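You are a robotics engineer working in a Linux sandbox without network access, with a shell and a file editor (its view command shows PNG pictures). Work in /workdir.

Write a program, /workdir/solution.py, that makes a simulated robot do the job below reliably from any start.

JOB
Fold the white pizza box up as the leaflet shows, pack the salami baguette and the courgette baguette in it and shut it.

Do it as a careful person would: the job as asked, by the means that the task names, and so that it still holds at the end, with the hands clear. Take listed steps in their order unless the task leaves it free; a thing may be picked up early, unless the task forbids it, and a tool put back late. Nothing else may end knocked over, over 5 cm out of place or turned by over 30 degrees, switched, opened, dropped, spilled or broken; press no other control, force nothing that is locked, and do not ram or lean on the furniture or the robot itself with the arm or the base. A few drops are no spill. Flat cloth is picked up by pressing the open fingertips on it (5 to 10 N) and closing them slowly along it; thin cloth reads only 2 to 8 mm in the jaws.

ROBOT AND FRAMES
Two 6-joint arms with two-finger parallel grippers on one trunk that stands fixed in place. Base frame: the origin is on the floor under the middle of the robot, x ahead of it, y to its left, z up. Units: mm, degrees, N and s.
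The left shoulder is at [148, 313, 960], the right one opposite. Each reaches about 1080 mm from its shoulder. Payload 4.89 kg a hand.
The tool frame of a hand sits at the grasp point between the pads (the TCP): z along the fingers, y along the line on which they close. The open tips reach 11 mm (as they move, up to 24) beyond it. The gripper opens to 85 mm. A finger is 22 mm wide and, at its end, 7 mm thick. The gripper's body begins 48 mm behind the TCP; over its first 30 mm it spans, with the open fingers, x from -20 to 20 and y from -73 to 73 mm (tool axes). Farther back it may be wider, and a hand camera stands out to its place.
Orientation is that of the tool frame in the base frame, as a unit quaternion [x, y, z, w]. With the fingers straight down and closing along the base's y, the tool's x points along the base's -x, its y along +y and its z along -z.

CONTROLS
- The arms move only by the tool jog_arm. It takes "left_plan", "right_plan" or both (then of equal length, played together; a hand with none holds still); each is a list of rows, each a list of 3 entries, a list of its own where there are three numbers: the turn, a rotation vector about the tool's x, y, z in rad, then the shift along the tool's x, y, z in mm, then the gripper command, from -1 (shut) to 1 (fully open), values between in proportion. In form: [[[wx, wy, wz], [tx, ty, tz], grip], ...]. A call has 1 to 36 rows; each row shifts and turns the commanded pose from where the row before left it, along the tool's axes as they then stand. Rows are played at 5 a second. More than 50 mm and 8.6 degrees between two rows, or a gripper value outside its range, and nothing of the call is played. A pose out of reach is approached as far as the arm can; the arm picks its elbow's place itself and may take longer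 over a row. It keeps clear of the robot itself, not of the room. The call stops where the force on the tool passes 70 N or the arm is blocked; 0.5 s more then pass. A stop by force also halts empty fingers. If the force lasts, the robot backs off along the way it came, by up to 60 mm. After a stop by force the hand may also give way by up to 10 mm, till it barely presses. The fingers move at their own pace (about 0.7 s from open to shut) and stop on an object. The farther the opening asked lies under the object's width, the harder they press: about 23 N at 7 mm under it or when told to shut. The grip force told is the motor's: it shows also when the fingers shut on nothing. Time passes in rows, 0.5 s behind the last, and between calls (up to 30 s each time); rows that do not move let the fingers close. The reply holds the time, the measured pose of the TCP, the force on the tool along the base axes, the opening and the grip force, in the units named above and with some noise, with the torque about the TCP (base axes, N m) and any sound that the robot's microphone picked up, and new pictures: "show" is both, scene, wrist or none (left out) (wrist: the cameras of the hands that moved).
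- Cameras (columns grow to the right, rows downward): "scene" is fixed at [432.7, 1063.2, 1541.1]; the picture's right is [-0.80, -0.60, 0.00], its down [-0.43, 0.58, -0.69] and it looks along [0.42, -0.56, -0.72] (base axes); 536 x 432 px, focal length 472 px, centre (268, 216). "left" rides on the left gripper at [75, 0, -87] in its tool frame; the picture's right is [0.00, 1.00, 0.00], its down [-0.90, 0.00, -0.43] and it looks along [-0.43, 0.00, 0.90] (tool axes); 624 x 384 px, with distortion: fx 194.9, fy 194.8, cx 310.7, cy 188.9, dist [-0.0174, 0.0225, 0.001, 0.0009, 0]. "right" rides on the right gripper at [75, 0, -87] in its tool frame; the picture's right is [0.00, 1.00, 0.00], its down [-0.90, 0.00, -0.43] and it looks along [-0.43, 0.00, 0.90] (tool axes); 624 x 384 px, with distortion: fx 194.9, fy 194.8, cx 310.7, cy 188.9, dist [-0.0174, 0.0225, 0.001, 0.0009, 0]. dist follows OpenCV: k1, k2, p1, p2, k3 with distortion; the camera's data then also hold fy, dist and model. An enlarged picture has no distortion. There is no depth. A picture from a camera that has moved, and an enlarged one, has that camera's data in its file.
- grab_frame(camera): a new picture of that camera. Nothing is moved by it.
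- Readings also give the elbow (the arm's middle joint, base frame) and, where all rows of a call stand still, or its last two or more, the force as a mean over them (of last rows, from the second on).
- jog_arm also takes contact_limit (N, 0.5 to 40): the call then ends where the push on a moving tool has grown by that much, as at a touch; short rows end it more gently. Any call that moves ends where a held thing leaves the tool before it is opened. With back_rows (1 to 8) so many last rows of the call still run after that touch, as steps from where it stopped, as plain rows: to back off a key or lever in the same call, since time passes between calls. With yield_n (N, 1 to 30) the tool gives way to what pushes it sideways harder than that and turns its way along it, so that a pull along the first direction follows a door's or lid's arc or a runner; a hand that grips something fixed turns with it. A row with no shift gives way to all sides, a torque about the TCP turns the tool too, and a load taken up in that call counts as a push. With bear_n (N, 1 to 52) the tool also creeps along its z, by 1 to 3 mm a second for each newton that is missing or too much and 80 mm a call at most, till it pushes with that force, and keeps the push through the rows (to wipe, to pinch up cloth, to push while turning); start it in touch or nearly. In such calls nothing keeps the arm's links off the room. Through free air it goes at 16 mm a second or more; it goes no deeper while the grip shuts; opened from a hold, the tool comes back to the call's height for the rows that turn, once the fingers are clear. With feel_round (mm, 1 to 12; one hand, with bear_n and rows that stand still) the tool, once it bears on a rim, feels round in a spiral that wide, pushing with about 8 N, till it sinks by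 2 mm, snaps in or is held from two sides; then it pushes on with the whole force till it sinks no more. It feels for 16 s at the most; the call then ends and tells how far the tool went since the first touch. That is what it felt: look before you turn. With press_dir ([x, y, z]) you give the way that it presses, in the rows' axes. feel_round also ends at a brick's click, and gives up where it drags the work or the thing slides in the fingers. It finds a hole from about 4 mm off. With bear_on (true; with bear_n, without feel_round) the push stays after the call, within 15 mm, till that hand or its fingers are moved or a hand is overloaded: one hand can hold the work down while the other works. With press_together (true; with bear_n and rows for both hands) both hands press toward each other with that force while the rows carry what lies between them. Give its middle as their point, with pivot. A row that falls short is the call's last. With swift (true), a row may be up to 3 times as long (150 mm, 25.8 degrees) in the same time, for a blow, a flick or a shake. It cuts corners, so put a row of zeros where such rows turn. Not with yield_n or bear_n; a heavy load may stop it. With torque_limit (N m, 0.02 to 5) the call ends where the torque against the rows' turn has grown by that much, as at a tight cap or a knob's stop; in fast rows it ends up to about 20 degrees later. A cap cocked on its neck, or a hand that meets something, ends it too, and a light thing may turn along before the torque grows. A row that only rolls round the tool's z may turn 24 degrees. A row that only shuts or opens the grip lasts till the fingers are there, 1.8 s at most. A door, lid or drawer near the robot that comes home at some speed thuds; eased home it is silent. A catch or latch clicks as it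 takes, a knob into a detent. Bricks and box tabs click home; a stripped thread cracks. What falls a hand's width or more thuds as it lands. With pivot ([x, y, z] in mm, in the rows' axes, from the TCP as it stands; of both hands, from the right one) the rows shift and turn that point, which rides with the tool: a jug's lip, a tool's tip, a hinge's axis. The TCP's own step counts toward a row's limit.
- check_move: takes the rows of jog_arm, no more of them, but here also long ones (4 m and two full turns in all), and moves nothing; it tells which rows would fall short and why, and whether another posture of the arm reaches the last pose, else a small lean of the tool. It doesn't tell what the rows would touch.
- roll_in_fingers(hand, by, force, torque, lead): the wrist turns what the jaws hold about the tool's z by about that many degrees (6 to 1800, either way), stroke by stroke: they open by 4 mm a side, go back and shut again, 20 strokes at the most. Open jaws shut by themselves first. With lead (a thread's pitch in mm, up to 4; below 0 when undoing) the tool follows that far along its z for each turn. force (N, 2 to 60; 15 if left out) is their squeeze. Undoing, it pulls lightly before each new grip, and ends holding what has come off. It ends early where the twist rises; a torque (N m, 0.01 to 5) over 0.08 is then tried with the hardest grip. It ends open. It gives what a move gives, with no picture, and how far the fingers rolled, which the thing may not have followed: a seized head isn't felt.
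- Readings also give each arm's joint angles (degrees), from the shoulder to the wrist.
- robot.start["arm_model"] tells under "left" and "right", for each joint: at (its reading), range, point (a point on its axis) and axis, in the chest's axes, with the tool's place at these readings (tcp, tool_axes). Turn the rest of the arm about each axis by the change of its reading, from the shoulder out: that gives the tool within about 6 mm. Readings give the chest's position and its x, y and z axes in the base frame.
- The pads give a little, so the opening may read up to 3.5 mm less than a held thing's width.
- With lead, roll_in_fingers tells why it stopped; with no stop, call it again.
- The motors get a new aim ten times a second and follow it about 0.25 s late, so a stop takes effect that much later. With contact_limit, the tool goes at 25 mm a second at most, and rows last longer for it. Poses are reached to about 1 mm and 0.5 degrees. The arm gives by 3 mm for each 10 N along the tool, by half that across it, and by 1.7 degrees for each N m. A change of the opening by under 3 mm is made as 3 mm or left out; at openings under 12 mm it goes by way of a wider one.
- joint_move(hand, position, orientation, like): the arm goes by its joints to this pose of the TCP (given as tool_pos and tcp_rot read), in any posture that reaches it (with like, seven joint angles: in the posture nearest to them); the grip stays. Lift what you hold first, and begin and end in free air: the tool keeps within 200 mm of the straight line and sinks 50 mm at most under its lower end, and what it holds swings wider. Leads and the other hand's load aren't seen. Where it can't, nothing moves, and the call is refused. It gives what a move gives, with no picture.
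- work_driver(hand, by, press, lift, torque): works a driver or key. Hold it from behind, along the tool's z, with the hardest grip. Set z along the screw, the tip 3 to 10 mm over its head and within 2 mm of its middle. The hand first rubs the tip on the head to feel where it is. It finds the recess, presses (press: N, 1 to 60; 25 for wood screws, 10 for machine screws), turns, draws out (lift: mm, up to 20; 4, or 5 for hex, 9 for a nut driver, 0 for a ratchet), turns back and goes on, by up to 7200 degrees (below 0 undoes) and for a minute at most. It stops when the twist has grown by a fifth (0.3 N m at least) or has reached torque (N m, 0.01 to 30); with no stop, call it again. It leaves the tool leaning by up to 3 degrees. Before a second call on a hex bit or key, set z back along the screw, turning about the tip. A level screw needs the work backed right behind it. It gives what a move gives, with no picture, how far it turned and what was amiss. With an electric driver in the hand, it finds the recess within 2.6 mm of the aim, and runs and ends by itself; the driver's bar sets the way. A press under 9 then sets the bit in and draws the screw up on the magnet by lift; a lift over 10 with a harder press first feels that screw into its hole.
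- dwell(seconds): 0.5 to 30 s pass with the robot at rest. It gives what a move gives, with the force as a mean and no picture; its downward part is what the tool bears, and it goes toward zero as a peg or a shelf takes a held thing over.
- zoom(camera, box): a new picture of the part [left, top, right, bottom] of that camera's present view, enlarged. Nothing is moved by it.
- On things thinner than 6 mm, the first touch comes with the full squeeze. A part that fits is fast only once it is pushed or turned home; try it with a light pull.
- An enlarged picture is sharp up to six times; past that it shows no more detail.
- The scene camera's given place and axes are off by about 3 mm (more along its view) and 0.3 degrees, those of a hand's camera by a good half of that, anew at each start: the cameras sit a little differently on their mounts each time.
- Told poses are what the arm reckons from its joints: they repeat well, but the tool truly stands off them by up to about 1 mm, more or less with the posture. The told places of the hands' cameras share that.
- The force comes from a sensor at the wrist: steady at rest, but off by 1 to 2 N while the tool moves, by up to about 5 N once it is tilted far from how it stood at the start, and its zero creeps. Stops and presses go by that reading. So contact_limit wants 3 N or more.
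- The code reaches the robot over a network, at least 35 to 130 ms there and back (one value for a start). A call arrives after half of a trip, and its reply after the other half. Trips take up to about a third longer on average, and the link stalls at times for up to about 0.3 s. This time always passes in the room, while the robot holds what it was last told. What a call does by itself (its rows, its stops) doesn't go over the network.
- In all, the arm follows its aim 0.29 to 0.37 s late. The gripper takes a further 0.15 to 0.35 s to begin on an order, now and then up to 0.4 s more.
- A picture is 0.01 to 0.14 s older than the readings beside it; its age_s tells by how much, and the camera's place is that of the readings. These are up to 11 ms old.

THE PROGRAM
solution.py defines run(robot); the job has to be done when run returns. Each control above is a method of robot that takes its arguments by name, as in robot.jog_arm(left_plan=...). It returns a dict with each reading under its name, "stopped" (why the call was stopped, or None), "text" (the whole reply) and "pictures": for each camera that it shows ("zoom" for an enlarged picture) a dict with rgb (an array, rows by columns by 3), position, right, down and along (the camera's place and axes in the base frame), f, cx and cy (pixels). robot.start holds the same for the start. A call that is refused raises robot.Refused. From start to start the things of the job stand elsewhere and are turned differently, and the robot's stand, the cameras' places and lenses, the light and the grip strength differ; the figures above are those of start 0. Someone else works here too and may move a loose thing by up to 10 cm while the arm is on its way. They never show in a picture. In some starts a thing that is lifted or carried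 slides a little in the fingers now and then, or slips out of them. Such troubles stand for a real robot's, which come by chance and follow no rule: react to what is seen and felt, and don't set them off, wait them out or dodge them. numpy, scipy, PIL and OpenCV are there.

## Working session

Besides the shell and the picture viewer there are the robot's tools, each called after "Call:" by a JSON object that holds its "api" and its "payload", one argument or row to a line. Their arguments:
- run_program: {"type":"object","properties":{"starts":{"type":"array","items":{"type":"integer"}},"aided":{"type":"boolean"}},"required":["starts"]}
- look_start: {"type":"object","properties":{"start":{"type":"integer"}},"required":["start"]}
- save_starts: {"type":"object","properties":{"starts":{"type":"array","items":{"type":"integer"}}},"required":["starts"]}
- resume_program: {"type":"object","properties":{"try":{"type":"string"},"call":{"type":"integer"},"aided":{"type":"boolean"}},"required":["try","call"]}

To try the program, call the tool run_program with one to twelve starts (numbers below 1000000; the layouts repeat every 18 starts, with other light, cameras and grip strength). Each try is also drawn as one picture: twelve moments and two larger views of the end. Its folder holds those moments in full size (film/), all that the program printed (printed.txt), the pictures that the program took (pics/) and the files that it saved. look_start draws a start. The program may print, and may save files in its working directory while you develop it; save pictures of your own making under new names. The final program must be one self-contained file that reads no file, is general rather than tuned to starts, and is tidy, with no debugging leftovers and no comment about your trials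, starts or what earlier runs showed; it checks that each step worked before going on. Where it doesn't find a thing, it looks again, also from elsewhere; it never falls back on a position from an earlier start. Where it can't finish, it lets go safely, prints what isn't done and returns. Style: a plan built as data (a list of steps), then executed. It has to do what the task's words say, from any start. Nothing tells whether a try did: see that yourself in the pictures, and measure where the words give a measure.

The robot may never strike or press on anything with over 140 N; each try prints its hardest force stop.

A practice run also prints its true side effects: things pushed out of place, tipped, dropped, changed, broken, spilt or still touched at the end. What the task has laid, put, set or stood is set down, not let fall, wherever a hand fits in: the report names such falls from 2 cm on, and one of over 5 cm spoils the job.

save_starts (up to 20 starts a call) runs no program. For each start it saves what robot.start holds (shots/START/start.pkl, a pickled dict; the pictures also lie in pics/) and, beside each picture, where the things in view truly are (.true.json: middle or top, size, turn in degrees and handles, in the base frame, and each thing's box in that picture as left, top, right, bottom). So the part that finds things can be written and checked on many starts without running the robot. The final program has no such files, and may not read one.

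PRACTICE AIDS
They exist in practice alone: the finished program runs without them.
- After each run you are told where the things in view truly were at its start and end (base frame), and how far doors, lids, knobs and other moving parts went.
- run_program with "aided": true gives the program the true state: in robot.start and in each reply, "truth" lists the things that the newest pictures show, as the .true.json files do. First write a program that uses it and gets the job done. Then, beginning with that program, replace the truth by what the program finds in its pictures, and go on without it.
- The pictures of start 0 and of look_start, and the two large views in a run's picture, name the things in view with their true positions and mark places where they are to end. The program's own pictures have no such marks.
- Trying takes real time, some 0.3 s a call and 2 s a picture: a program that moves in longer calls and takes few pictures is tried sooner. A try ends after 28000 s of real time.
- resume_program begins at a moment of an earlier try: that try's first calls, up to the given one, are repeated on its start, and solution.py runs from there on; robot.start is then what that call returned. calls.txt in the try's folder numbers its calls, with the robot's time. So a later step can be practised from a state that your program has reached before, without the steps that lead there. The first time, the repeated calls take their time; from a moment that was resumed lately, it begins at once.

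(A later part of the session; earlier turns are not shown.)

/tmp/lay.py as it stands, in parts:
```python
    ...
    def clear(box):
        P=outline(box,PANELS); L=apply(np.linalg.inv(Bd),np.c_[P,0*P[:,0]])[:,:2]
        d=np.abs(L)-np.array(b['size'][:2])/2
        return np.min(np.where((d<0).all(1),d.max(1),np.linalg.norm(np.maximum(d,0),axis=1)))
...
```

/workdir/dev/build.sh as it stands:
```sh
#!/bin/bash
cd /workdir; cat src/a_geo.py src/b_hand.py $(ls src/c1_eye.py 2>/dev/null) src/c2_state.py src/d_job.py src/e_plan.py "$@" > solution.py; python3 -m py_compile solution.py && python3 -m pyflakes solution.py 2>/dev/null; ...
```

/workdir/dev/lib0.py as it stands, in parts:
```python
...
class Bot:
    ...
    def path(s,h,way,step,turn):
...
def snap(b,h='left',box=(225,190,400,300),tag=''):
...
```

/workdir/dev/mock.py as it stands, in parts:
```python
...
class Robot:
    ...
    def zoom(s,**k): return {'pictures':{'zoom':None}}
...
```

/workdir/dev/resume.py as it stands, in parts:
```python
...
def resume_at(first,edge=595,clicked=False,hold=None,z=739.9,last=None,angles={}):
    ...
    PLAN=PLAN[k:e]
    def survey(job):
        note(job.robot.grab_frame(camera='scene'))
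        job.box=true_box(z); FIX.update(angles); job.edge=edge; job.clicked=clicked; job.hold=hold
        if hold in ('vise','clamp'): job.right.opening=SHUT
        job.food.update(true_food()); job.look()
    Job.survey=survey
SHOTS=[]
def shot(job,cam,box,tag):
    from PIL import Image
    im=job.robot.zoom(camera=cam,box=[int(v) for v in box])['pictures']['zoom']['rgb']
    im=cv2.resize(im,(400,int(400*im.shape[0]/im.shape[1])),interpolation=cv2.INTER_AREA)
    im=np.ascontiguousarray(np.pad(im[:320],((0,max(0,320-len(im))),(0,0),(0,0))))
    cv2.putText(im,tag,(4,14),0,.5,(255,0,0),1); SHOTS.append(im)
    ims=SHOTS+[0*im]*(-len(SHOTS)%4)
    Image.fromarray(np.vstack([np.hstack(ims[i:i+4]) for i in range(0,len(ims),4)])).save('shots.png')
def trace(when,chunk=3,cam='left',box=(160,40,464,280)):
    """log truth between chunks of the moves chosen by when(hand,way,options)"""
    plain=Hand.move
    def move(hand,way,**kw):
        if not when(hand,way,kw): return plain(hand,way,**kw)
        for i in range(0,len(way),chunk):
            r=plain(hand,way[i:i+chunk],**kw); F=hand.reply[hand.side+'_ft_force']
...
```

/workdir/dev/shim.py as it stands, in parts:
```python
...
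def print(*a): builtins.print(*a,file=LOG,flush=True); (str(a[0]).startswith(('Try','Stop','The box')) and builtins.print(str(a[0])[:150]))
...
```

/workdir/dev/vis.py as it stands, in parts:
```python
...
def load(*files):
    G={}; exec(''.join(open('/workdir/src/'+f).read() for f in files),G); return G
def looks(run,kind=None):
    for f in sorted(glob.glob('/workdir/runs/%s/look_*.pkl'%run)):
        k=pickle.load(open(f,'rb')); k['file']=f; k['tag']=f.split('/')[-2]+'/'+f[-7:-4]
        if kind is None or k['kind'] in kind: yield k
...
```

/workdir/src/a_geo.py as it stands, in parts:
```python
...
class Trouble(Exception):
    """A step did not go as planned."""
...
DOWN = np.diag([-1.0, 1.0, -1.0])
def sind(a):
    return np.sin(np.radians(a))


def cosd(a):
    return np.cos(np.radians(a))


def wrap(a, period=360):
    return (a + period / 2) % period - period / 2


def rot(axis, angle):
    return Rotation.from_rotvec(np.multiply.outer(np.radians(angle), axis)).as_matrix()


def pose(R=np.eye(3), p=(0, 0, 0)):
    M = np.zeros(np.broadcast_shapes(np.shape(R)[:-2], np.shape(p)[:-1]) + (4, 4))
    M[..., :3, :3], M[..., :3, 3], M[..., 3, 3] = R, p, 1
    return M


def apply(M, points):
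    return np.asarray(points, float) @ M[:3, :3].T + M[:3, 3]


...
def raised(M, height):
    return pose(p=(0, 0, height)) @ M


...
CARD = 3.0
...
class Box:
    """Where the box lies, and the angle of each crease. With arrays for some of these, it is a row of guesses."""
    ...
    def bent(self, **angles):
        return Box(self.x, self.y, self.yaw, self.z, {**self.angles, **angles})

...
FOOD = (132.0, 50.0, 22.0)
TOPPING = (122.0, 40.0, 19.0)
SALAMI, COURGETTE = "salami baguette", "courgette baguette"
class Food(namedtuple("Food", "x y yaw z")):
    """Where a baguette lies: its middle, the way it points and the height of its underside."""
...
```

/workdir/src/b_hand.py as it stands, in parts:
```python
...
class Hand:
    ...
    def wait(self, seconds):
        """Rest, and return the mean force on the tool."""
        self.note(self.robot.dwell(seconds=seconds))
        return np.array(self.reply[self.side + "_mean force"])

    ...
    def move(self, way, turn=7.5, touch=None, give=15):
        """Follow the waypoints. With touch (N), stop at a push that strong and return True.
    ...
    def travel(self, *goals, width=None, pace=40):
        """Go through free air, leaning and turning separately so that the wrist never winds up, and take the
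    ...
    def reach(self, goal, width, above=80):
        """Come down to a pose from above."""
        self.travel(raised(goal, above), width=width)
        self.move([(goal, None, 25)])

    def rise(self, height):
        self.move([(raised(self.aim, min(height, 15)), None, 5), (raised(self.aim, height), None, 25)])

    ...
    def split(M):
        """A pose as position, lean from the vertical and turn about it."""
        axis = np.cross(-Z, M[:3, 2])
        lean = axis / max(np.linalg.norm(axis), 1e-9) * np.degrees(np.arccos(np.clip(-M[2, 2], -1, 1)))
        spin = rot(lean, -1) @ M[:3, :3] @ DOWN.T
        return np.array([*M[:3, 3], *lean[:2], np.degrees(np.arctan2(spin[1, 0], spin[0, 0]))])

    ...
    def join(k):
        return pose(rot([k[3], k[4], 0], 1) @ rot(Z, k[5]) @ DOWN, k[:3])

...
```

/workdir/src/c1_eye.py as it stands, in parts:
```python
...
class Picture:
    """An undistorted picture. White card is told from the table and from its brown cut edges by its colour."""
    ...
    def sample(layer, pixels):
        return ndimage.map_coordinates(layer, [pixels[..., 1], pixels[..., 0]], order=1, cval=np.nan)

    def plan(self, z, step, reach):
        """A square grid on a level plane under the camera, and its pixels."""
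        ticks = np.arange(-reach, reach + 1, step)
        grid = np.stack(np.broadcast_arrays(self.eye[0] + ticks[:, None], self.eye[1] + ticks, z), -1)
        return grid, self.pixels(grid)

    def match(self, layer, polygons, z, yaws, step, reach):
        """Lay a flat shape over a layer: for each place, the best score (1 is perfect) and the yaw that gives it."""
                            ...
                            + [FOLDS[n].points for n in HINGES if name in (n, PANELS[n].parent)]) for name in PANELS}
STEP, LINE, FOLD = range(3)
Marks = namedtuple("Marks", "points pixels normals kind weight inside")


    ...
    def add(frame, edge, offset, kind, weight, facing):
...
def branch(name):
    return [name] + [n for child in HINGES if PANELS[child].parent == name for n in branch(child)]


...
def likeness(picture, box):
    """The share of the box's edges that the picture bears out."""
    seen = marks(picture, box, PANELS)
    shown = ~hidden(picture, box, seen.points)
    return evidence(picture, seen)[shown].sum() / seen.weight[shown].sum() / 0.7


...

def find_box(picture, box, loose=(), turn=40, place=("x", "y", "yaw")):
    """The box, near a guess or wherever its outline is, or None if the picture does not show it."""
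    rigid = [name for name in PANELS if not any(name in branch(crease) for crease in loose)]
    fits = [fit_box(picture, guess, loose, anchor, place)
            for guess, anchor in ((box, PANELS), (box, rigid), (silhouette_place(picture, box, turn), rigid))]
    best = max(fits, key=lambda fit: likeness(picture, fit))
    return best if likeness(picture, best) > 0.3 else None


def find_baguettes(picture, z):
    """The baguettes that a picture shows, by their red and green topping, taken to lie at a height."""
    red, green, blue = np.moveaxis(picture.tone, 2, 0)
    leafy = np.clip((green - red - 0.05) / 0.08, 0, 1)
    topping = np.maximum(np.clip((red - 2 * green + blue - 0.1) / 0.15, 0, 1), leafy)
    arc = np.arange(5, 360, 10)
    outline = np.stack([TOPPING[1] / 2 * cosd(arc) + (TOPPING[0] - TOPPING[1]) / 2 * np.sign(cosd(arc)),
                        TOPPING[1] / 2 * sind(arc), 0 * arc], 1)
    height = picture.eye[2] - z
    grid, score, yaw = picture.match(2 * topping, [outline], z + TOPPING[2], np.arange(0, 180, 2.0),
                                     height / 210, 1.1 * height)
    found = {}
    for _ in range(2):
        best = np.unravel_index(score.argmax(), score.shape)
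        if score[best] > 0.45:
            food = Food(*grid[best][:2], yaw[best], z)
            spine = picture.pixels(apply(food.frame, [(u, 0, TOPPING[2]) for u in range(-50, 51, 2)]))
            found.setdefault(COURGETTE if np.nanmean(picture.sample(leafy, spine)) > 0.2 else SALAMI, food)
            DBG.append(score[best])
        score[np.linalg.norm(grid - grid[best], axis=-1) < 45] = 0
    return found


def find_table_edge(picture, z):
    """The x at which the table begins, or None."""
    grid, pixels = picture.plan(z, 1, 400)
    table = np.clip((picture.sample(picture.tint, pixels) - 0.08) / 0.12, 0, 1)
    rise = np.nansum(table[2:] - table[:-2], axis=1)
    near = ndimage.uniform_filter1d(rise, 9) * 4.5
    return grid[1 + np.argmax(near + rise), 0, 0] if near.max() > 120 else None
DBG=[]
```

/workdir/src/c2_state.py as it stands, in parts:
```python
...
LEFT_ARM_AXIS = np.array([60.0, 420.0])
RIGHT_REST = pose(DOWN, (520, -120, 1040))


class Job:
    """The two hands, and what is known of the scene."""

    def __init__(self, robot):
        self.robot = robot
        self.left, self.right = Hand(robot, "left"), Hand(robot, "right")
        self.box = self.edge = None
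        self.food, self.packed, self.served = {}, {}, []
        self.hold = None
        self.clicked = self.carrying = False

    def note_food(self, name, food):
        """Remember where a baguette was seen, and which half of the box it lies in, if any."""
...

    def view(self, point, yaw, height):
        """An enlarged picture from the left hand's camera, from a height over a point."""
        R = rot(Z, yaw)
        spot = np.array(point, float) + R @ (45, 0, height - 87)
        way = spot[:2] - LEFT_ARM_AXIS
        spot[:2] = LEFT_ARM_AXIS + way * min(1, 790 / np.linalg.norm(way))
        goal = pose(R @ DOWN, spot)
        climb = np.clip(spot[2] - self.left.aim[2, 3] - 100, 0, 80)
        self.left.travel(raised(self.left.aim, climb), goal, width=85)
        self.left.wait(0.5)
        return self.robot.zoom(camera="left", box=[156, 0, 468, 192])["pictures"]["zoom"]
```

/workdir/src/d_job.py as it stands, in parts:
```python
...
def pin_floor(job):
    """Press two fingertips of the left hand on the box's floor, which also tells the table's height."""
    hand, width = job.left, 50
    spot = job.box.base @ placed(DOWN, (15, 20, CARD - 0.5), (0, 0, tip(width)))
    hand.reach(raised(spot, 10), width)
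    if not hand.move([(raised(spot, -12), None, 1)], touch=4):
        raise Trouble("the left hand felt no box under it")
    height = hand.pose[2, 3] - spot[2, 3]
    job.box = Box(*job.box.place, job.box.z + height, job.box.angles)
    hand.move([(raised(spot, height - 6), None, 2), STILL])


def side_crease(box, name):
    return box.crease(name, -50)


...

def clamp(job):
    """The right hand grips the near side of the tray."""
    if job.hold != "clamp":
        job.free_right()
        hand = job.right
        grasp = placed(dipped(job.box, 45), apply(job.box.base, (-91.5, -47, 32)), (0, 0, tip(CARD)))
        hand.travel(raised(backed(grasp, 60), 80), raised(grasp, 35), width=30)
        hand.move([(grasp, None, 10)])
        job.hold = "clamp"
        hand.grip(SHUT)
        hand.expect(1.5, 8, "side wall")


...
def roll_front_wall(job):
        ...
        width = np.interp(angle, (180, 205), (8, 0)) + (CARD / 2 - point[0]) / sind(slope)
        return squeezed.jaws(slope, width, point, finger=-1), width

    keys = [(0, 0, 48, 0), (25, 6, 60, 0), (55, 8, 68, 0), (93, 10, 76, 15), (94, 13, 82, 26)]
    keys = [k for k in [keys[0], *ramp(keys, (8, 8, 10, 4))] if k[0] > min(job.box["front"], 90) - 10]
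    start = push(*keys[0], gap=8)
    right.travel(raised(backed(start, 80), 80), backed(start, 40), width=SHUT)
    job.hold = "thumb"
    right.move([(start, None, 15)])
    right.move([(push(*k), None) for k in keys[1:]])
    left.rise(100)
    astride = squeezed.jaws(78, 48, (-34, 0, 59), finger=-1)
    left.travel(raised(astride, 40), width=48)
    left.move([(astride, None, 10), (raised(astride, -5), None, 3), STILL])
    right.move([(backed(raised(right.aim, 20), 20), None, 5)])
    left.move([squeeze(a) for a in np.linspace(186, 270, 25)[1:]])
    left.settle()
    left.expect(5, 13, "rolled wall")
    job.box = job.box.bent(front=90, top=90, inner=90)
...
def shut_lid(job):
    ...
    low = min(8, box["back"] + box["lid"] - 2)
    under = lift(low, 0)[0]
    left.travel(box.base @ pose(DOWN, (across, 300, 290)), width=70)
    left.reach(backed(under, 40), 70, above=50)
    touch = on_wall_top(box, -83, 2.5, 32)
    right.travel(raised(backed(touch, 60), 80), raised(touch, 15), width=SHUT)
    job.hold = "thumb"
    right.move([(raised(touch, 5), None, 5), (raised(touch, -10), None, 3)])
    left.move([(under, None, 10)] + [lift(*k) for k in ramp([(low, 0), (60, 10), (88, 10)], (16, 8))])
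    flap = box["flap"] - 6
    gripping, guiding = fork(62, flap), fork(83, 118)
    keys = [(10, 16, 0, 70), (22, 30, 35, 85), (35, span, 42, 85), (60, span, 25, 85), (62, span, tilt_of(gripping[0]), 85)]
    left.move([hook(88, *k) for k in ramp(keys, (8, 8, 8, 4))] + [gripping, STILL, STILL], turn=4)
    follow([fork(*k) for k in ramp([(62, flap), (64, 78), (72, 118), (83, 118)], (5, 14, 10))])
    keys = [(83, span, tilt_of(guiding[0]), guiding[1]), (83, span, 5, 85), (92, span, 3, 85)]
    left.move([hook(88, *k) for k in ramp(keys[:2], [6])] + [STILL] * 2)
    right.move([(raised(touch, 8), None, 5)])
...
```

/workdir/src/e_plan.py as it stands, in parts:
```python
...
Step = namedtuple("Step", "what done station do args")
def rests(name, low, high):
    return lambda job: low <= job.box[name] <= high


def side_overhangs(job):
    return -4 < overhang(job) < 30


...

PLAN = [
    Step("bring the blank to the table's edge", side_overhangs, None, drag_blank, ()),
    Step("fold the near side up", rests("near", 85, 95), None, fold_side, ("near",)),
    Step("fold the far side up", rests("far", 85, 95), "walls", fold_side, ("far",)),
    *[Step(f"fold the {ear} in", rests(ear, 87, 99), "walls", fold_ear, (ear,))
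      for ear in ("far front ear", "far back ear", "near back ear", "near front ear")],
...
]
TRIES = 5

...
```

View /tmp/a.png

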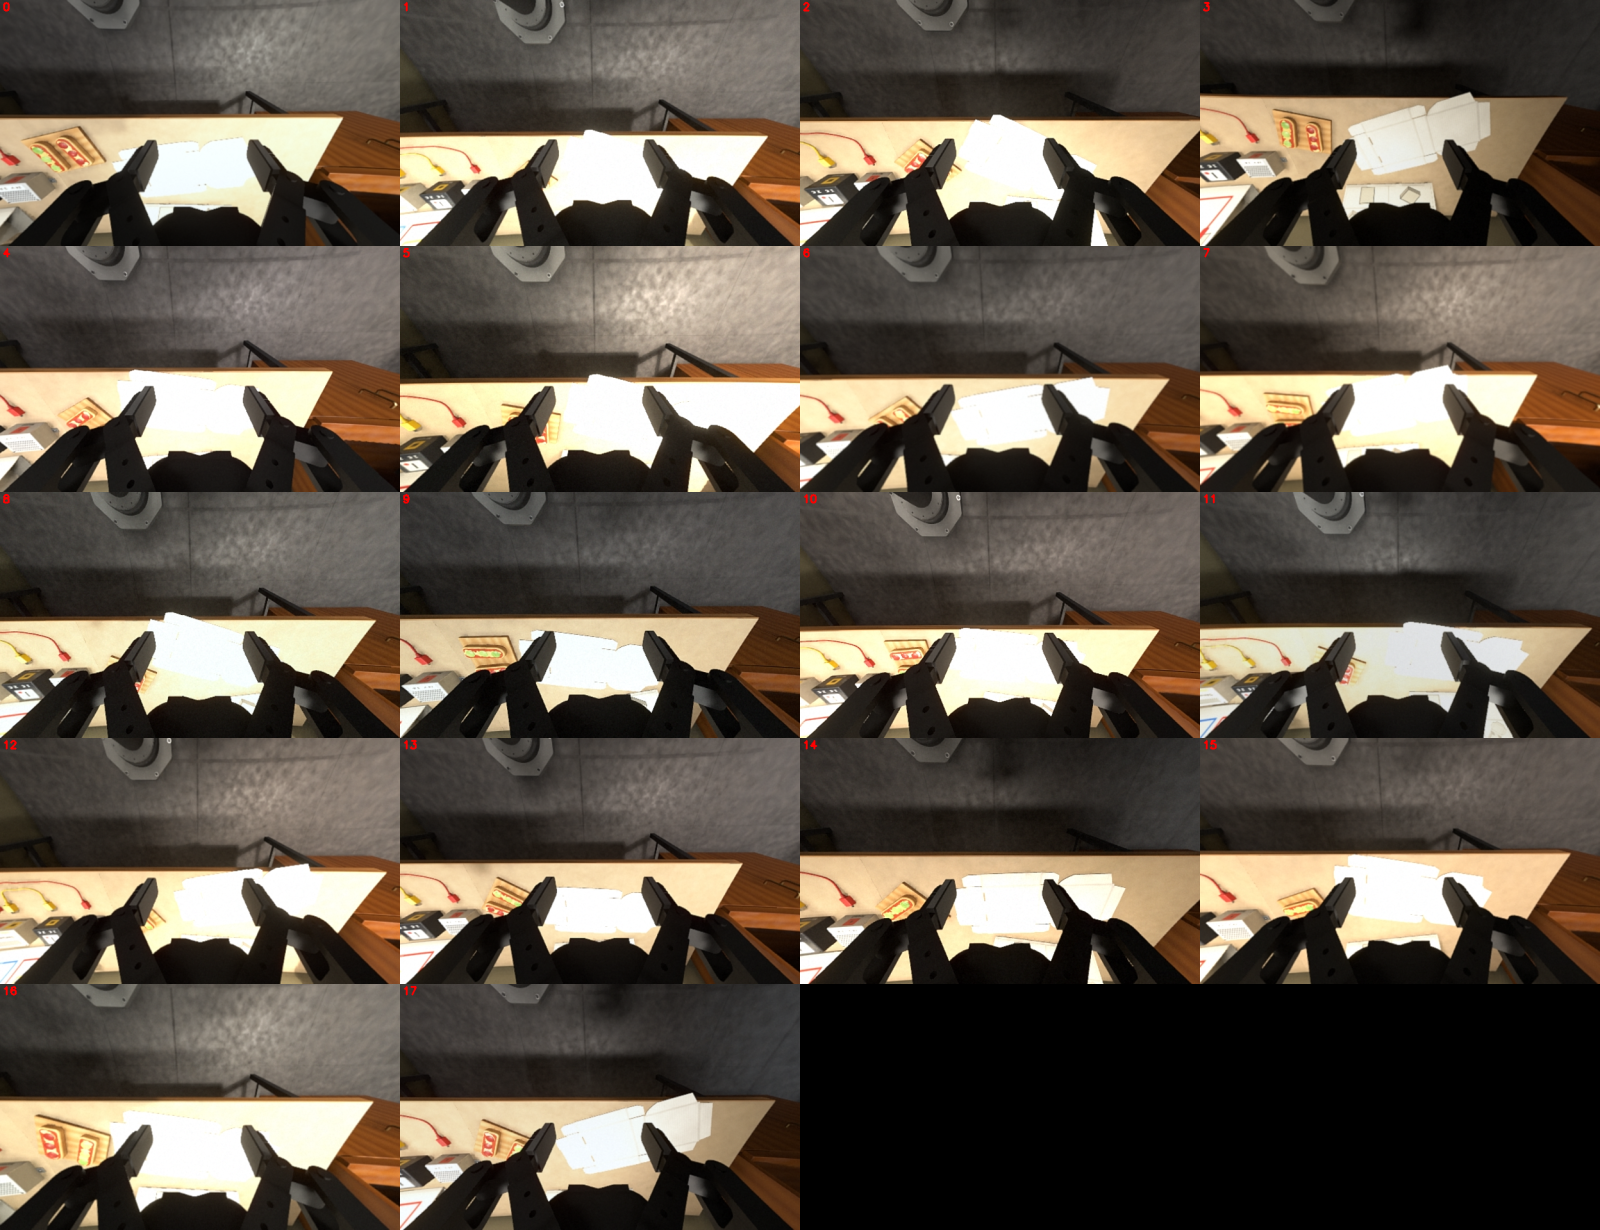

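```bash
cd /workdir; python3 - <<'E'
import re
p='src/c1_eye.py'; s=open(p).read()
i=s.index('def find_baguettes')
s=s[:i]+'''def find_baguettes(picture, z):
    """The baguettes that a picture shows, by their red and green topping, taken to lie at a height."""
    red, green, blue = np.moveaxis(picture.tone, 2, 0)
    leafy = np.clip((1.35 * green - red - 0.35 * blue - 0.1) / 0.1, 0, 1)
    topping = np.maximum(np.clip((red - 2 * green + blue - 0.1) / 0.15, 0, 1), leafy)
    arc = np.arange(5, 360, 10)
    outline = np.stack([TOPPING[1] / 2 * cosd(arc) + (TOPPING[0] - TOPPING[1]) / 2 * np.sign(cosd(arc)),
                        TOPPING[1] / 2 * sind(arc), 0 * arc], 1)
    height = picture.eye[2] - z
    grid, score, yaw = picture.match(2 * topping, [outline], z + TOPPING[2], np.arange(0, 180, 2.0),
                                     height / 210, 1.1 * height)
    found = {}
    for _ in range(2):
        best = np.unravel_index(score.argmax(), score.shape)
        DBG.append(score[best])
        if score[best] > 0.38:
            food = Food(*grid[best][:2], yaw[best], z)
            spine = picture.pixels(apply(food.frame, [(u, 0, TOPPING[2]) for u in range(-50, 51, 2)]))
            DBG.append(-np.nanmean(picture.sample(leafy, spine)))
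            found.setdefault(COURGETTE if np.nanmean(picture.sample(leafy, spine)) > 0.2 else SALAMI, food)
        score[np.linalg.norm(grid - grid[best], axis=-1) < 45] = 0
    return found


def find_table_edge(picture, z):
    """The x at which the dark floor gives way to the table, or None."""
    grid, pixels = picture.plan(z, 1, 450)
    light = picture.sample(picture.light, pixels)
    step = np.nansum(np.tanh(2 * (light[6:] - light[:-6])) * (picture.sample(picture.lit, pixels[6:]) > 0), axis=1)
    DBG.append(step.max())
    return grid[3:-3, 0, 0][step > 0.9 * step.max()][:5].mean() if step.max() > 250 else None
DBG=[]
'''
open(p,'w').write(s)
p='src/a_geo.py'; s=open(p).read(); s=s.replace('TOPPING = (122.0, 40.0, 19.0)','TOPPING = (114.0, 40.0, 20.5)'); open(p,'w').write(s)
E
cat > dev/eval_food.py <<'E'
import sys; sys.path.insert(0,'/workdir/dev')
from vis import *
G=load('a_geo.py','c1_eye.py'); globals().update(G); np.set_printoptions(precision=2,suppress=True,linewidth=200)
MO=pickle.load(open('/workdir/dev/mounts.pkl','rb'))
def und(pic):
    if 'dist' not in pic: return pic
    K=np.array([[pic['f'],0,pic['cx']],[0,pic['f'],pic['cy']],[0,0,1]])
    return {**pic,'rgb':cv2.undistort(pic['rgb'],K,pic['dist'])[:230,60:564],'cx':pic['cx']-60}
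for r in sorted(glob.glob('/workdir/runs/'+sys.argv[1])):
    st=int(r.split('start')[1])
    for k in looks(r.split('/')[-1]):
        T={n:k['truth'][n] for n in (SALAMI,COURGETTE) if n in k['truth']}
        inbox=[n for n,t in T.items() if t['foot_top_z'][0]<748]
        if k['kind']=='calib' or k['kind']=='box' and not inbox: continue
        p=Picture(und(k['pic']),MO[st]); DBG.clear()
        if k['kind']=='wide': print('EDGE',st,find_table_edge(p,740),DBG); DBG.clear()
        F=find_baguettes(p,743 if k['kind']=='box' else 752); out=''
        for n,f in F.items():
            t=T[n]; d=rot(Z,-t['yaw'])[:2,:2]@(np.array(f[:2])-t['centre'][:2]); out+=' %s%s %.0f %.1f %.0f|'%(n[0],'*'*(n in inbox),*d,wrap(f.yaw-t['yaw'],180))
        print(k['tag'][4:],k['kind'],out,np.array(DBG))
E
python3 dev/eval_food.py '04[567]_start*'
```

```text
EDGE 17 647.6943922990997 [np.float32(769.3476)]
start17/005 wide  s 1 -1.2 -2| [ 0.57 -0.    0.37]
EDGE 7 597.8137048134785 [np.float32(582.66473)]
start7/005 wide  s 1 0.8 -3| [ 0.43 -0.    0.36]
start7/317 food  s 3 -0.2 -1| c 3 -0.7 -1| [ 0.63 -0.    0.62 -0.72]
start7/335 box  s* 1 -0.4 -2| [ 0.62 -0.    0.35]
start7/338 food  c 3 -0.4 -1| [ 0.61 -0.73  0.39 -0.49]
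start7/357 box  s* 1 -1.2 0| c* 2 -1.7 0| [ 0.62 -0.    0.59 -0.72]
start7/375 box  [0.04 0.03]
EDGE 8 597.9586585584776 [np.float32(678.63916)]
start8/005 wide  s 1 0.8 -2| c 1 -2.1 0| [ 0.44 -0.    0.44 -0.71]
start8/319 food  c 4 -1.1 0| [ 0.54 -0.66  0.28]
start8/337 box  s* 3 0.8 0| [ 0.65 -0.    0.38 -0.  ]
start8/340 food  [0.37 0.17]
start8/358 box  s* 2 0.7 0| c* 2 0.3 0| [ 0.65 -0.    0.61 -0.75]
start8/376 box  [0.08 0.06]
EDGE 11 597.5674131640081 [np.float32(671.1189)]
start11/005 wide  s 0 0.5 -2| c 0 0.4 2| [ 0.52 -0.    0.45 -0.7 ]
EDGE 13 598.4754292367003 [np.float32(778.8088)]
start13/005 wide  s 2 -0.0 -4| c -1 2.5 6| [ 0.52 -0.    0.41 -0.7 ]
start13/356 food  c 5 0.5 0| s -4 0.7 2| [ 0.64 -0.74  0.63 -0.  ]
start13/375 box  s* 5 -0.5 -1| [ 0.65 -0.    0.39 -0.  ]
start13/378 food  c 5 1.2 0| [ 0.63 -0.74  0.41 -0.47]
start13/398 box  s* 3 -0.3 -1| c* 4 -2.1 1| [ 0.65 -0.    0.63 -0.72]
start13/417 box  [0.1  0.08]
EDGE 16 598.4683253291715 [np.float32(762.735)]
start16/005 wide  s -3 -0.1 -4| c -3 -0.3 4| [ 0.52 -0.02  0.45 -0.9 ]
start16/373 food  s 3 0.2 0| c 3 -0.9 0| [ 0.65 -0.    0.62 -0.73]
start16/391 box  s* 1 -0.6 0| [ 0.61 -0.    0.36]
start16/394 food  c 3 -0.4 0| [ 0.62 -0.74  0.4  -0.49]
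start16/412 box  s* -0 -0.6 0| c* 1 0.0 0| [ 0.61 -0.    0.6  -0.74]
start16/431 box  [0.05 0.04]
EDGE 17 647.593705805892 [np.float32(768.96747)]
start17/005 wide  s 1 -0.9 -2| [ 0.58 -0.    0.38]
start17/330 food  s -8 -0.5 0| [ 0.61 -0.    0.29]
start17/348 box  s* 3 -0.6 0| [ 0.65 -0.    0.39 -0.  ]
start17/351 food  c -12 -0.4 0| [ 0.5  -0.69  0.23]
start17/369 box  s* 1 -0.7 0| c* 2 -0.7 0| [ 0.66 -0.    0.61 -0.72]
start17/388 box  [0.1  0.08]
EDGE 2 597.8770852670889 [np.float32(696.9468)]
start2/005 wide  s 1 0.1 0| c -2 -0.5 4| [ 0.56 -0.    0.43 -0.79]
start2/340 food  s 2 0.5 0| c -8 -1.4 -2| [ 0.66 -0.    0.51 -0.63]
start2/358 box  s* 1 0.7 0| [ 0.64 -0.    0.38]
start2/361 food  c 2 0.3 0| [ 0.62 -0.74  0.4  -0.47]
start2/379 box  s* 1 0.3 0| c* 2 -0.3 2| [ 0.64 -0.    0.62 -0.74]
start2/397 box  s* 2 -1.1 0| c* 2 -0.1 -1| [ 0.63 -0.    0.59 -0.67]
start2/416 box  [0.08 0.06]
EDGE 3 598.8177214890986 [np.float32(652.1283)]
start3/005 wide  s 0 -0.9 -2| c 1 -3.0 0| [ 0.51 -0.    0.48 -0.66]
EDGE 11 597.5674131640081 [np.float32(671.1189)]
start11/005 wide  s 0 0.5 -2| c 0 0.4 2| [ 0.52 -0.    0.45 -0.7 ]
start11/355 food  s 2 -0.2 0| c 3 -0.9 0| [ 0.66 -0.    0.64 -0.73]
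start11/358 glance  c 2 -1.4 0| s 2 -1.1 0| [ 0.68 -0.71  0.66 -0.  ]
start11/376 box  s* 2 0.8 0| [ 0.64 -0.    0.37]
start11/379 food  c 3 -0.5 0| [ 0.64 -0.74  0.4  -0.48]
start11/382 glance  c 2 -0.5 0| [ 0.66 -0.75  0.38 -0.48]
start11/400 box  s* 4 0.3 0| c* 2 -0.7 0| [ 0.63 -0.    0.63 -0.72]
start11/419 box  [0.08 0.06]
EDGE 13 598.8751716398093 [np.float32(784.29846)]
start13/005 wide  s 3 0.5 -2| c -1 2.1 6| [ 0.53 -0.    0.41 -0.71]
EDGE 3 599.1181604763633 [np.float32(653.3043)]
start3/005 wide  s 0 -0.6 -2| c 1 -2.7 0| [ 0.51 -0.    0.48 -0.68]
```

```bash
cd /workdir; python3 - <<'E'
p='src/c1_eye.py'; s=open(p).read()
i=s.index('    found = {}\n    for _ in range(2):')
s=s[:i]+'''    found = {}
    while score.max() > 0.4:
        best = np.unravel_index(score.argmax(), score.shape)
        food = Food(*grid[best][:2], yaw[best], z)
        spine = picture.pixels(apply(food.frame, [(u, 0, TOPPING[2]) for u in range(-50, 51, 2)]))
        found.setdefault(COURGETTE if np.nanmean(picture.sample(leafy, spine)) > 0.3 else SALAMI, food)
        score[np.all(np.abs(apply(np.linalg.inv(food.frame), grid)[..., :2]) < TOPPING[:2], axis=-1)] = 0
    return found


def find_table_edge(picture, z):
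    """The x at which the dark floor gives way to the table, or None."""
    grid, pixels = picture.plan(z, 1, 450)
    light = picture.sample(picture.light, pixels)
    step = np.nansum(np.tanh(2 * (light[6:] - light[:-6])) * (picture.sample(picture.lit, pixels[6:]) > 0), axis=1)
    return grid[3 + np.argmax(step > 0.9 * step.max()), 0, 0] if step.max() > 400 else None
'''
open(p,'w').write(s)

p='src/c2_state.py'; s=open(p).read()
s=s.replace('''RIGHT_REST = pose(DOWN, (520, -120, 1040))
''','''RIGHT_REST = pose(DOWN, (520, -120, 1040))
BOARD = 12.0
BOX_WINDOW, WIDE_WINDOW, FOOD_WINDOW = [156, 0, 468, 192], [84, 0, 540, 215], [130, 20, 494, 300]
LOOKOUTS = [(740, 560), (670, 560), (760, 160), (760, 360), (700, 780), (660, 0)]
TRAY = dict.fromkeys(branch("near") + branch("far") + branch("front"), 90.0)
''')
s=s.replace('''        self.box = self.edge = None
''','''        self.mount = np.zeros(3)
        self.box = self.edge = None
        self.loose = branch("near") + branch("far") + ["inner"]
''')
i=s.index('    def view(self')
s=s[:i]+'''    def snap(self, window):
        self.left.wait(0.5)
        return Picture(self.robot.zoom(camera="left", box=window)["pictures"]["zoom"], self.mount)

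    def view(self, point, yaw=0, height=420, window=BOX_WINDOW):
        """An enlarged picture from the left hand's camera, from a height over a point of the table."""
        R = rot(Z, yaw)
        spot = np.array([*point[:2], self.box.z]) + R @ (45, 0, height - 87)
        way = spot[:2] - LEFT_ARM_AXIS
        spot[:2] = LEFT_ARM_AXIS + way * min(1, 790 / np.linalg.norm(way))
        climb = np.clip(spot[2] - self.left.aim[2, 3] - 100, 0, 80)
        self.left.travel(raised(self.left.aim, climb), pose(R @ DOWN, spot), width=85)
        return self.snap(window)

    def search(self, what, find, points=LOOKOUTS, height=420, window=WIDE_WINDOW):
        """Look from one place after another until a thing is found."""
        for point in points:
            found = find(self.view(point, 0, height, window))
            if found is not None:
                return found
        raise Trouble(f"the {what} is nowhere to be seen")

    def look(self):
        """Measure the box from straight above, and see what lies in it."""
        for _ in range(3):
            aimed = self.box
            picture = self.view(aimed.middle, aimed.yaw)
            seen = find_box(picture, aimed, self.loose)
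            self.box = seen or self.search("box", lambda wide: find_box(wide, aimed, self.loose))
            if seen and np.linalg.norm(seen.middle - aimed.middle) < 50:
                break
        if self.clicked and self.box["front"] > 80:
            self.box = self.box.bent(**TRAY)
            for name, food in find_baguettes(picture, self.box.z + CARD).items():
                self.note_food(name, food)

    def spot_food(self, picture, name):
        food = find_baguettes(picture, self.box.z + BOARD).get(name)
        if food is not None:
            self.note_food(name, food)
        return food

    def find_food(self, name):
        last = [self.food[name]] if name in self.food else []
        return self.search(name, lambda picture: self.spot_food(picture, name),
                           last + LOOKOUTS[2:] + LOOKOUTS[:2], 300, FOOD_WINDOW)

    def glance_at_food(self, name):
        return self.spot_food(self.snap(FOOD_WINDOW), name) or self.find_food(name)
'''
open(p,'w').write(s)
E
```

```text
(no output)
```

```bash
cd /workdir; cp dev/shim.py dev/shim_old.py; python3 - <<'E'
p='src/c2_state.py'; s=open(p).read()
s=s.replace('''BOARD = 12.0
''','''TABLE, BOARD = 750.0, 12.0  # the usual height of a table and of a board on it, until they have been felt
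''')
s=s.replace('''        self.box = self.edge = None
''','''        self.box, self.edge = Box(0, 0, 0, TABLE), None
''')
open(p,'w').write(s)
p='src/d_job.py'; s=open(p).read()
s=s.replace('''    hand.reach(raised(spot, 10), width)
    if not hand.move([(raised(spot, -12), None, 1)], touch=4):''','''    hand.reach(raised(spot, 14), width)
    if not hand.move([(raised(spot, -16), None, 1)], touch=4):''')
s=s.replace('''def side_crease(box, name):''','''def survey(job):
    job.right.travel(RIGHT_REST)
    job.box = job.search("blank", lambda picture: find_box(picture, job.box, turn=60, place=IN_SPACE))
    job.edge = job.search("table's edge", lambda picture: find_table_edge(picture, job.box.z), LOOKOUTS[1:])
    job.served = [job.find_food(name) for name in (SALAMI, COURGETTE)]


def calibrate(job):
    """Find how the camera sits on the hand. Its error cancels between two views turned opposite ways."""
    pin_floor(job)
    job.left.rise(60)
    box = job.box
    views = [job.view(box.place, box.yaw - 90), job.view(box.middle, box.yaw), job.view(box.place, box.yaw + 90)]
    fits = [find_box(picture, box, place=IN_SPACE) for picture in views]
    if None in fits or np.abs([fit.place - box.place for fit in fits]).max() > 20:
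        raise Trouble("the views of the blank disagree")
    true = np.array([*(fits[0].place + fits[2].place)[:2] / 2, box.z])
    job.mount = views[1].camera @ (true - fits[1].base[:3, 3])


def side_crease(box, name):''')
s=s.replace('''    right.move([(start, None, 15)])
    right.move([(push''','''    right.move([(start, None, 15)])
    job.loose = branch("front")
    right.move([(push''')
s=s.replace('''    clamp(job)
    hand, box, slope, radius, swing''','''    job.loose = ["back", "flap", "near wing", "far wing"]
    clamp(job)
    hand, box, slope, radius, swing''')
s=s.replace('''    left.move([(under, None, 10)] + [lift''','''    job.box, job.loose = box.bent(back=48, lid=45), ["back", "lid"]
    left.move([(under, None, 10)] + [lift''')
open(p,'w').write(s)
p='src/c1_eye.py'; s=open(p).read()
s=s.replace('''def find_box(picture, box, loose=(), turn=40, place=("x", "y", "yaw")):''','''def find_box(picture, box, loose=(), turn=40, place=ON_TABLE):''')
s=s.replace('''STEP, LINE, FOLD = range(3)
''','''STEP, LINE, FOLD = range(3)
ON_TABLE, IN_SPACE = ("x", "y", "yaw"), ("x", "y", "yaw", "z")
''')
s=s.replace("/ seen.weight[shown].sum() / 0.7","/ (seen.weight[shown].sum() + 1) / 0.7")
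open(p,'w').write(s)
p='src/e_plan.py'; s=open(p).read()
s=s.replace('''def side_overhangs(job):''','''def all_found(job):
    return bool(job.served)


def calibrated(job):
    return job.mount.any()


def side_overhangs(job):''')
s=s.replace('''PLAN = [
''','''PLAN = [
    Step("find the blank, the table's edge and the baguettes", all_found, None, survey, ()),
    Step("measure the table's height and the camera's place", calibrated, None, calibrate, ()),
''')
s=s.replace('''rests(ear, 87, 99)''','''rests(ear, 88 if "front" in ear else 83, 102)''')
s=s.replace('TRIES = 5','TRIES = 6')
open(p,'w').write(s)
E
cat > /tmp/t.py <<'E'
import sys; sys.path.insert(0,'/workdir/dev')
from vis import *
G=load('a_geo.py','c1_eye.py'); globals().update(G); np.set_printoptions(precision=1,suppress=True,linewidth=200)
def und(pic):
    K=np.array([[pic['f'],0,pic['cx']],[0,pic['f'],pic['cy']],[0,0,1]])
    return {**pic,'rgb':cv2.resize(cv2.undistort(pic['rgb'],K,pic['dist'])[:215,84:540],None,fx=1.37,fy=1.37),'cx':(pic['cx']-83.5)*1.37-.5,'cy':(pic['cy']+.5)*1.37-.5,'f':pic['f']*1.37}
seen=set()
for r in sorted(glob.glob('/workdir/runs/04[567]_start*')):
    L=list(looks(r.split('/')[-1],('wide','calib','box')))[:4]; st=int(r.split('start')[1])
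    if st in seen: continue
    seen.add(st); tb=Box(*L[3]['box'])
    p=Picture(und(L[0]['pic']),np.zeros(3)); b=find_box(p,Box(0,0,0,750),turn=60,place=IN_SPACE)
    if b is None: print(st,'none'); continue
    print(st,'wide',b.place-tb.place,'%.1f %.2f'%(b.z,likeness(p,b)),end=' ')
    b=Box(*b.place,740)
    for k in L[1:]:
        p=Picture(k['pic'],np.zeros(3)); f=find_box(p,b,place=IN_SPACE)
        print('|','None' if f is None else '%s %.1f %.2f'%(f.place-tb.place,f.z,likeness(p,f)),end=' ')
    print()
E
python3 /tmp/t.py
```

```text
17 wide [-1.1 -5.1 -0.1] 736.8 0.56 | [-3.2 -2.1 -0.2] 737.3 0.51 | [ 2.3 -0.6 -0.2] 737.1 0.57 | [ 1.  -4.3 -0.2] 737.0 0.78 
7 wide [-4.8 -1.7  0. ] 742.1 0.49 | [-1.6  3.  -0. ] 741.1 0.49 | [ 2.1 -3.7 -0. ] 741.3 0.53 | [-3.1 -1.9 -0. ] 740.7 0.83 
8 wide [-3.2 -2.9  0.1] 740.4 0.67 | [-1.1  2.1  0.1] 740.4 0.53 | [ 0.7 -3.4  0.1] 740.2 0.60 | [-3.2 -1.6  0. ] 739.9 0.89 
11 wide [-2.3 -4.6  0.1] 738.4 0.58 | [-3.8  1.2  0.1] 738.7 0.51 | [ 2.6 -2.3  0.1] 739.0 0.57 | [-2.4 -3.9  0.1] 738.4 0.87 
13 wide [-1.  -1.4  0.4] 737.3 0.45 | [-1.1  2.5  0.4] 737.5 0.52 | [2.9 0.5 0.4] 737.8 0.57 | [-0.3 -0.8  0.4] 737.1 0.69 
16 wide [-0.7 -4.1 -0.3] 743.0 0.58 | [-3.2  0.  -0.3] 741.5 0.51 | [ 3.3 -0.8 -0.3] 741.8 0.54 | [-0.8 -3.2 -0.3] 741.0 0.84 
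2 wide [-3.2 -4.5 -0. ] 739.4 0.53 | [-0.8  2.2  0. ] 739.5 0.52 | [ 1.2 -4.4 -0. ] 739.4 0.59 | [-3.3 -2.7 -0. ] 739.0 0.87 
3 wide [-0.1 -1.7 -0.2] 739.3 0.62 | [ 0.7 -0.3 -0.2] 738.6 0.50 | [ 1.1 -0.7 -0.2] 738.0 0.56 | [ 0.4 -0.8 -0.2] 738.0 0.86 
```

```bash
cd /workdir; cat > dev/shim.py <<'E'

# ================= dev shim: logging only (truth is logged, never used)
import pickle, builtins
TN={'left side':'near','right side':'far','left front ear':'near front ear','left back ear':'near back ear','right front ear':'far front ear','right back ear':'far back ear','front wall':'front','wall top':'top','inner wall':'inner','back wall':'back','lid':'lid','lid flap':'flap','left lid wing':'near wing','right lid wing':'far wing'}
FIX={}; TRUTH={}; LOG=open('log.txt','w'); FRESH=set(); CLOCK=[0]; LAST=[None]
def note(r):
    CLOCK[0]=r.get('clock',CLOCK[0])
    for t in r.get('truth',[]) or []:
        n=t['name'].replace('white pizza box ',''); TRUTH[n]=t; FRESH.add(n)
    return r
def print(*a): builtins.print(*a,file=LOG,flush=True); (str(a[0]).startswith(('Try','Stop','The box')) and builtins.print(str(a[0])[:150]))
class Spy:
    def __init__(s,r): s._r=r; s.start=note(r.start); s.Refused=r.Refused; s.n=0
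    def __getattr__(s,k):
        f=getattr(s._r,k)
        def g(**kw):
            r=note(f(**kw)); s.n+=1
            if k=='zoom': LAST[0]=r['pictures']['zoom']
            if r.get('stopped') and 'held thing' not in r['stopped']: print('   [%d] STOP'%s.n,r['stopped'][:70])
            if k=='dwell' and 46<r['left_grip_width']<52: print('   [%d] w'%s.n,r['left_grip_width'],r['left_gripper_force'],r['left_mean force'])
            if k=='dwell' and kw['seconds']==10 and r['left_grip_width']>12: print('   [%d] squeeze'%s.n,r['left_grip_width'],r['left_gripper_force'],r['left_mean force'])
            for q in r:
                if 'reach' in q or q=='heard': print('   [%d]'%s.n,q,r[q])
            return r
        return g
def true_box(z=740):
    t=TRUTH['white pizza box']; ds=[]
    for n,sg in (('left side',(0,1)),('right side',(0,-1)),('front wall',(-1,0)),('back wall',(1,0))):
        if n in FRESH:
            a=TRUTH[n]['axis']; ds.append(wrap(np.degrees(np.arctan2(a[1],a[0])-np.arctan2(sg[1],sg[0]))-t['yaw']))
    return Box(*t['centre'][:2],t['yaw']+(np.clip(np.mean(ds),-.5,.5) if ds else 0),z,{v:float(TRUTH[k]['now']) if k in TRUTH else FIX.get(v,0.) for k,v in TN.items()})
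def short(n): return ''.join(w[0] for w in n.split()) if ' ' in n else n
def tup(b): return (b.x,b.y,b.yaw,b.z,b.angles)
_snap,_look=Job.snap,Job.look
def t_snap(job,window):
    FRESH.clear(); p=_snap(job,window)
    d=dict(kind={156:'box',84:'wide',130:'food'}.get(window[0],'other'),pic=dict(LAST[0]),truth=dict(TRUTH),fresh=set(FRESH),box=tup(true_box()) if 'white pizza box' in TRUTH else None,prior=tup(job.box),loose=job.loose,mount=job.mount,edge=job.edge,hold=job.hold,clicked=job.clicked,served=[tuple(f) for f in job.served],food={n:tuple(f) for n,f in job.food.items()},packed=dict(job.packed),clock=CLOCK[0])
    pickle.dump(d,open('look_%03d.pkl'%job.robot.n,'wb')); return p
def t_look(job):
    _look(job); b=job.box; t=true_box() if 'white pizza box' in TRUTH else None
    print('[%d] t=%.0f (%.1f %.1f %.1f z%.1f)'%(job.robot.n,CLOCK[0],b.x,b.y,b.yaw,b.z),'err %.1f %.1f %.1f'%tuple(b.place-t.place) if t else '',
          ' '.join('%s=%.0f'%(short(n),b[n])+('/%.0f'%t[n] if t and abs(t[n]-b[n])>2.5 else '') for n in dict.fromkeys(list(job.loose)+['top']) if abs(b[n])>4 or t and abs(t[n])>4),*[n[0] for n in job.packed])
Job.snap,Job.look=t_snap,t_look
_run=run
def run(robot): _run(Spy(robot))
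E
dev/build.sh dev/shim.py
```

```text
(no output)
```

Call:
{"api": "run_program", "payload": {
  "starts": [1803,1813,1805],
  "aided": true
}}

```text
start 1803: the program crashed; ended at 0 s after 0 calls; force stops 0; side effects: none; picture: runs/048_start1803/film.png
truly, at the start (base frame, mm): white pizza box middle [796.0, 499.0, 741.0], turned 18.0 degrees; salami baguette middle [748.0, 189.0, 763.0], turned 172.0 degrees; white pizza box inside top [795.0, 501.0, 743.0], turned 18.0 degrees; courgette baguette middle [728.0, 99.0, 763.0], turned 164.0 degrees; red plug middle [756.0, -58.0, 747.0], turned -81.0 degrees; yellow plug middle [758.0, -198.0, 747.0], turned -81.0 degrees; serving board middle [738.0, 145.0, 746.0], turned 167.0 degrees; white pizza box left back ear middle [648.0, 577.0, 741.0], turned to 0.0 degrees (shut 90.0, open 0.0); white pizza box left side middle [686.0, 462.0, 741.0], turned to 0.0 degrees (shut 90.0, open 0.0); white pizza box left lid wing middle [620.0, 693.0, 741.0], turned to 0.0 degrees (shut 90.0, open 0.0)
truly, at the end (base frame, mm): white pizza box middle [796.0, 499.0, 741.0], turned 18.0 degrees; salami baguette middle [748.0, 189.0, 763.0], turned 172.0 degrees; white pizza box inside top [795.0, 501.0, 743.0], turned 18.0 degrees; courgette baguette middle [728.0, 99.0, 763.0], turned 164.0 degrees; red plug middle [756.0, -58.0, 747.0], turned -81.0 degrees; yellow plug middle [758.0, -198.0, 747.0], turned -81.0 degrees; serving board middle [738.0, 145.0, 746.0], turned 167.0 degrees; white pizza box left back ear middle [648.0, 577.0, 741.0], turned to 0.0 degrees (shut 90.0, open 0.0); white pizza box left side middle [686.0, 462.0, 741.0], turned to 0.0 degrees (shut 90.0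, open 0.0); white pizza box left lid wing middle [620.0, 693.0, 741.0], turned to 0.0 degrees (shut 90.0, open 0.0)
truly, parts that move: white pizza box left back ear turns from 90 (shut) to 0 (open) degrees: 0 at the start, 0 to 0 on the way, 0 at the end; white pizza box left side turns from 90 (shut) to 0 (open) degrees: 0 at the start, 0 to 0 on the way, 0 at the end; white pizza box left lid wing turns from 90 (shut) to 0 (open) degrees: 0 at the start, 0 to 0 on the way, 0 at the end
Traceback (most recent call last):
  File "solution.py", line 1340, in run
    def run(robot): _run(Spy(robot))
                    ~~~~^^^^^^^^^^^^
  File "solution.py", line 1288, in run
    job.survey()
    ^^^^^^^^^^
AttributeError: 'Job' object has no attribute 'survey'. Did you mean: 'served'?

start 1813: the program crashed; ended at 0 s after 0 calls; force stops 0; side effects: none; picture: runs/048_start1813/film.png
truly, at the start (base frame, mm): white pizza box middle [853.0, 484.0, 741.0], turned -3.0 degrees; salami baguette middle [819.0, 124.0, 763.0], turned 59.0 degrees; white pizza box inside top [853.0, 485.0, 743.0], turned -3.0 degrees; courgette baguette middle [745.0, 179.0, 763.0], turned 51.0 degrees; red plug middle [756.0, -58.0, 747.0], turned -81.0 degrees; serving board middle [783.0, 151.0, 746.0], turned 54.0 degrees; yellow plug middle [758.0, -198.0, 747.0], turned -81.0 degrees; white pizza box left side middle [737.0, 490.0, 741.0], turned to 0.0 degrees (shut 90.0, open 0.0); white pizza box left front ear middle [731.0, 368.0, 741.0], turned to -0.0 degrees (shut 90.0, open 0.0)
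truly, at the end (base frame, mm): white pizza box middle [853.0, 484.0, 741.0], turned -3.0 degrees; salami baguette middle [819.0, 124.0, 763.0], turned 59.0 degrees; white pizza box inside top [853.0, 485.0, 743.0], turned -3.0 degrees; courgette baguette middle [745.0, 179.0, 763.0], turned 51.0 degrees; red plug middle [756.0, -58.0, 747.0], turned -81.0 degrees; serving board middle [783.0, 151.0, 746.0], turned 54.0 degrees; yellow plug middle [758.0, -198.0, 747.0], turned -81.0 degrees; white pizza box left side middle [737.0, 490.0, 741.0], turned to 0.0 degrees (shut 90.0, open 0.0); white pizza box left front ear middle [731.0, 368.0, 741.0], turned to -0.0 degrees (shut 90.0, open 0.0)
truly, parts that move: white pizza box left side turns from 90 (shut) to 0 (open) degrees: 0 at the start, 0 to 0 on the way, 0 at the end; white pizza box left front ear turns from 90 (shut) to 0 (open) degrees: -0 at the start, -0 to -0 on the way, -0 at the end
Traceback (most recent call last):
  File "solution.py", line 1340, in run
    def run(robot): _run(Spy(robot))
                    ~~~~^^^^^^^^^^^^
  File "solution.py", line 1288, in run
    job.survey()
    ^^^^^^^^^^
AttributeError: 'Job' object has no attribute 'survey'. Did you mean: 'served'?

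start 1805: the program crashed; ended at 0 s after 0 calls; force stops 0; side effects: none; picture: runs/048_start1805/film.png
truly, at the start (base frame, mm): white pizza box middle [738.0, 521.0, 741.0], turned -17.0 degrees; salami baguette middle [792.0, 232.0, 763.0], turned 171.0 degrees; white pizza box inside top [738.0, 523.0, 743.0], turned -17.0 degrees; courgette baguette middle [770.0, 142.0, 763.0], turned 163.0 degrees; white pizza box left front ear middle [592.0, 438.0, 741.0], turned to -0.0 degrees (shut 90.0, open 0.0); white pizza box left side middle [627.0, 555.0, 741.0], turned to 0.0 degrees (shut 90.0, open 0.0); white pizza box front wall middle [703.0, 406.0, 741.0], turned to -0.0 degrees (shut 90.0, open 0.0); white pizza box wall top middle [695.0, 380.0, 741.0], turned to -0.0 degrees (shut 90.0, open 0.0); white pizza box inner wall middle [687.0, 354.0, 741.0], turned to 0.0 degrees (shut 90.0, open 0.0); white pizza box left back ear middle [662.0, 670.0, 741.0], turned to 0.0 degrees (shut 90.0, open 0.0)
truly, at the end (base frame, mm): white pizza box middle [738.0, 521.0, 741.0], turned -17.0 degrees; salami baguette middle [792.0, 232.0, 763.0], turned 171.0 degrees; white pizza box inside top [738.0, 523.0, 743.0], turned -17.0 degrees; courgette baguette middle [770.0, 142.0, 763.0], turned 163.0 degrees; white pizza box left front ear middle [592.0, 438.0, 741.0], turned to -0.0 degrees (shut 90.0, open 0.0); white pizza box left side middle [627.0, 555.0, 741.0], turned to 0.0 degrees (shut 90.0, open 0.0); white pizza box front wall middle [703.0, 406.0, 741.0], turned to -0.0 degrees (shut 90.0, open 0.0); white pizza box wall top middle [695.0, 380.0, 741.0], turned to -0.0 degrees (shut 90.0, open 0.0); white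 pizza box inner wall middle [687.0, 354.0, 741.0], turned to 0.0 degrees (shut 90.0, open 0.0); white pizza box left back ear middle [662.0, 670.0, 741.0], turned to 0.0 degrees (shut 90.0, open 0.0)
truly, parts that move: white pizza box left front ear turns from 90 (shut) to 0 (open) degrees: -0 at the start, -0 to -0 on the way, -0 at the end; white pizza box left side turns from 90 (shut) to 0 (open) degrees: 0 at the start, 0 to 0 on the way, 0 at the end; white pizza box front wall turns from 90 (shut) to 0 (open) degrees: -0 at the start, -0 to -0 on the way, -0 at the end; white pizza box wall top turns from 90 (shut) to 0 (open) degrees: -0 at the start, -0 to -0 on the way, -0 at the end; white pizza box inner wall turns from 90 (shut) to 0 (open) degrees: 0 at the start, 0 to 0 on the way, 0 at the end; white pizza box left back ear turns from 90 (shut) to 0 (open) degrees: 0 at the start, 0 to 0 on the way, 0 at the end
Traceback (most recent call last):
  File "solution.py", line 1340, in run
    def run(robot): _run(Spy(robot))
                    ~~~~^^^^^^^^^^^^
  File "solution.py", line 1288, in run
    job.survey()
    ^^^^^^^^^^
AttributeError: 'Job' object has no attribute 'survey'. Did you mean: 'served'?
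```

```bash
cd /workdir; sed -i '/^        job.survey()$/d' src/e_plan.py; sed -i 's/Box(0, 0, 0, TABLE), None/Box(*LOOKOUTS[0], 0, TABLE), None/' src/c2_state.py; dev/build.sh dev/shim.py; grep -n "job\.[a-z_]*(" -o solution.py | cut -d: -f2 | sort | uniq -c
```

```text
      2 job.find_food(
     10 job.free_right(
      1 job.glance_at_food(
      2 job.let_go(
      1 job.look(
      2 job.search(
      3 job.view(
```

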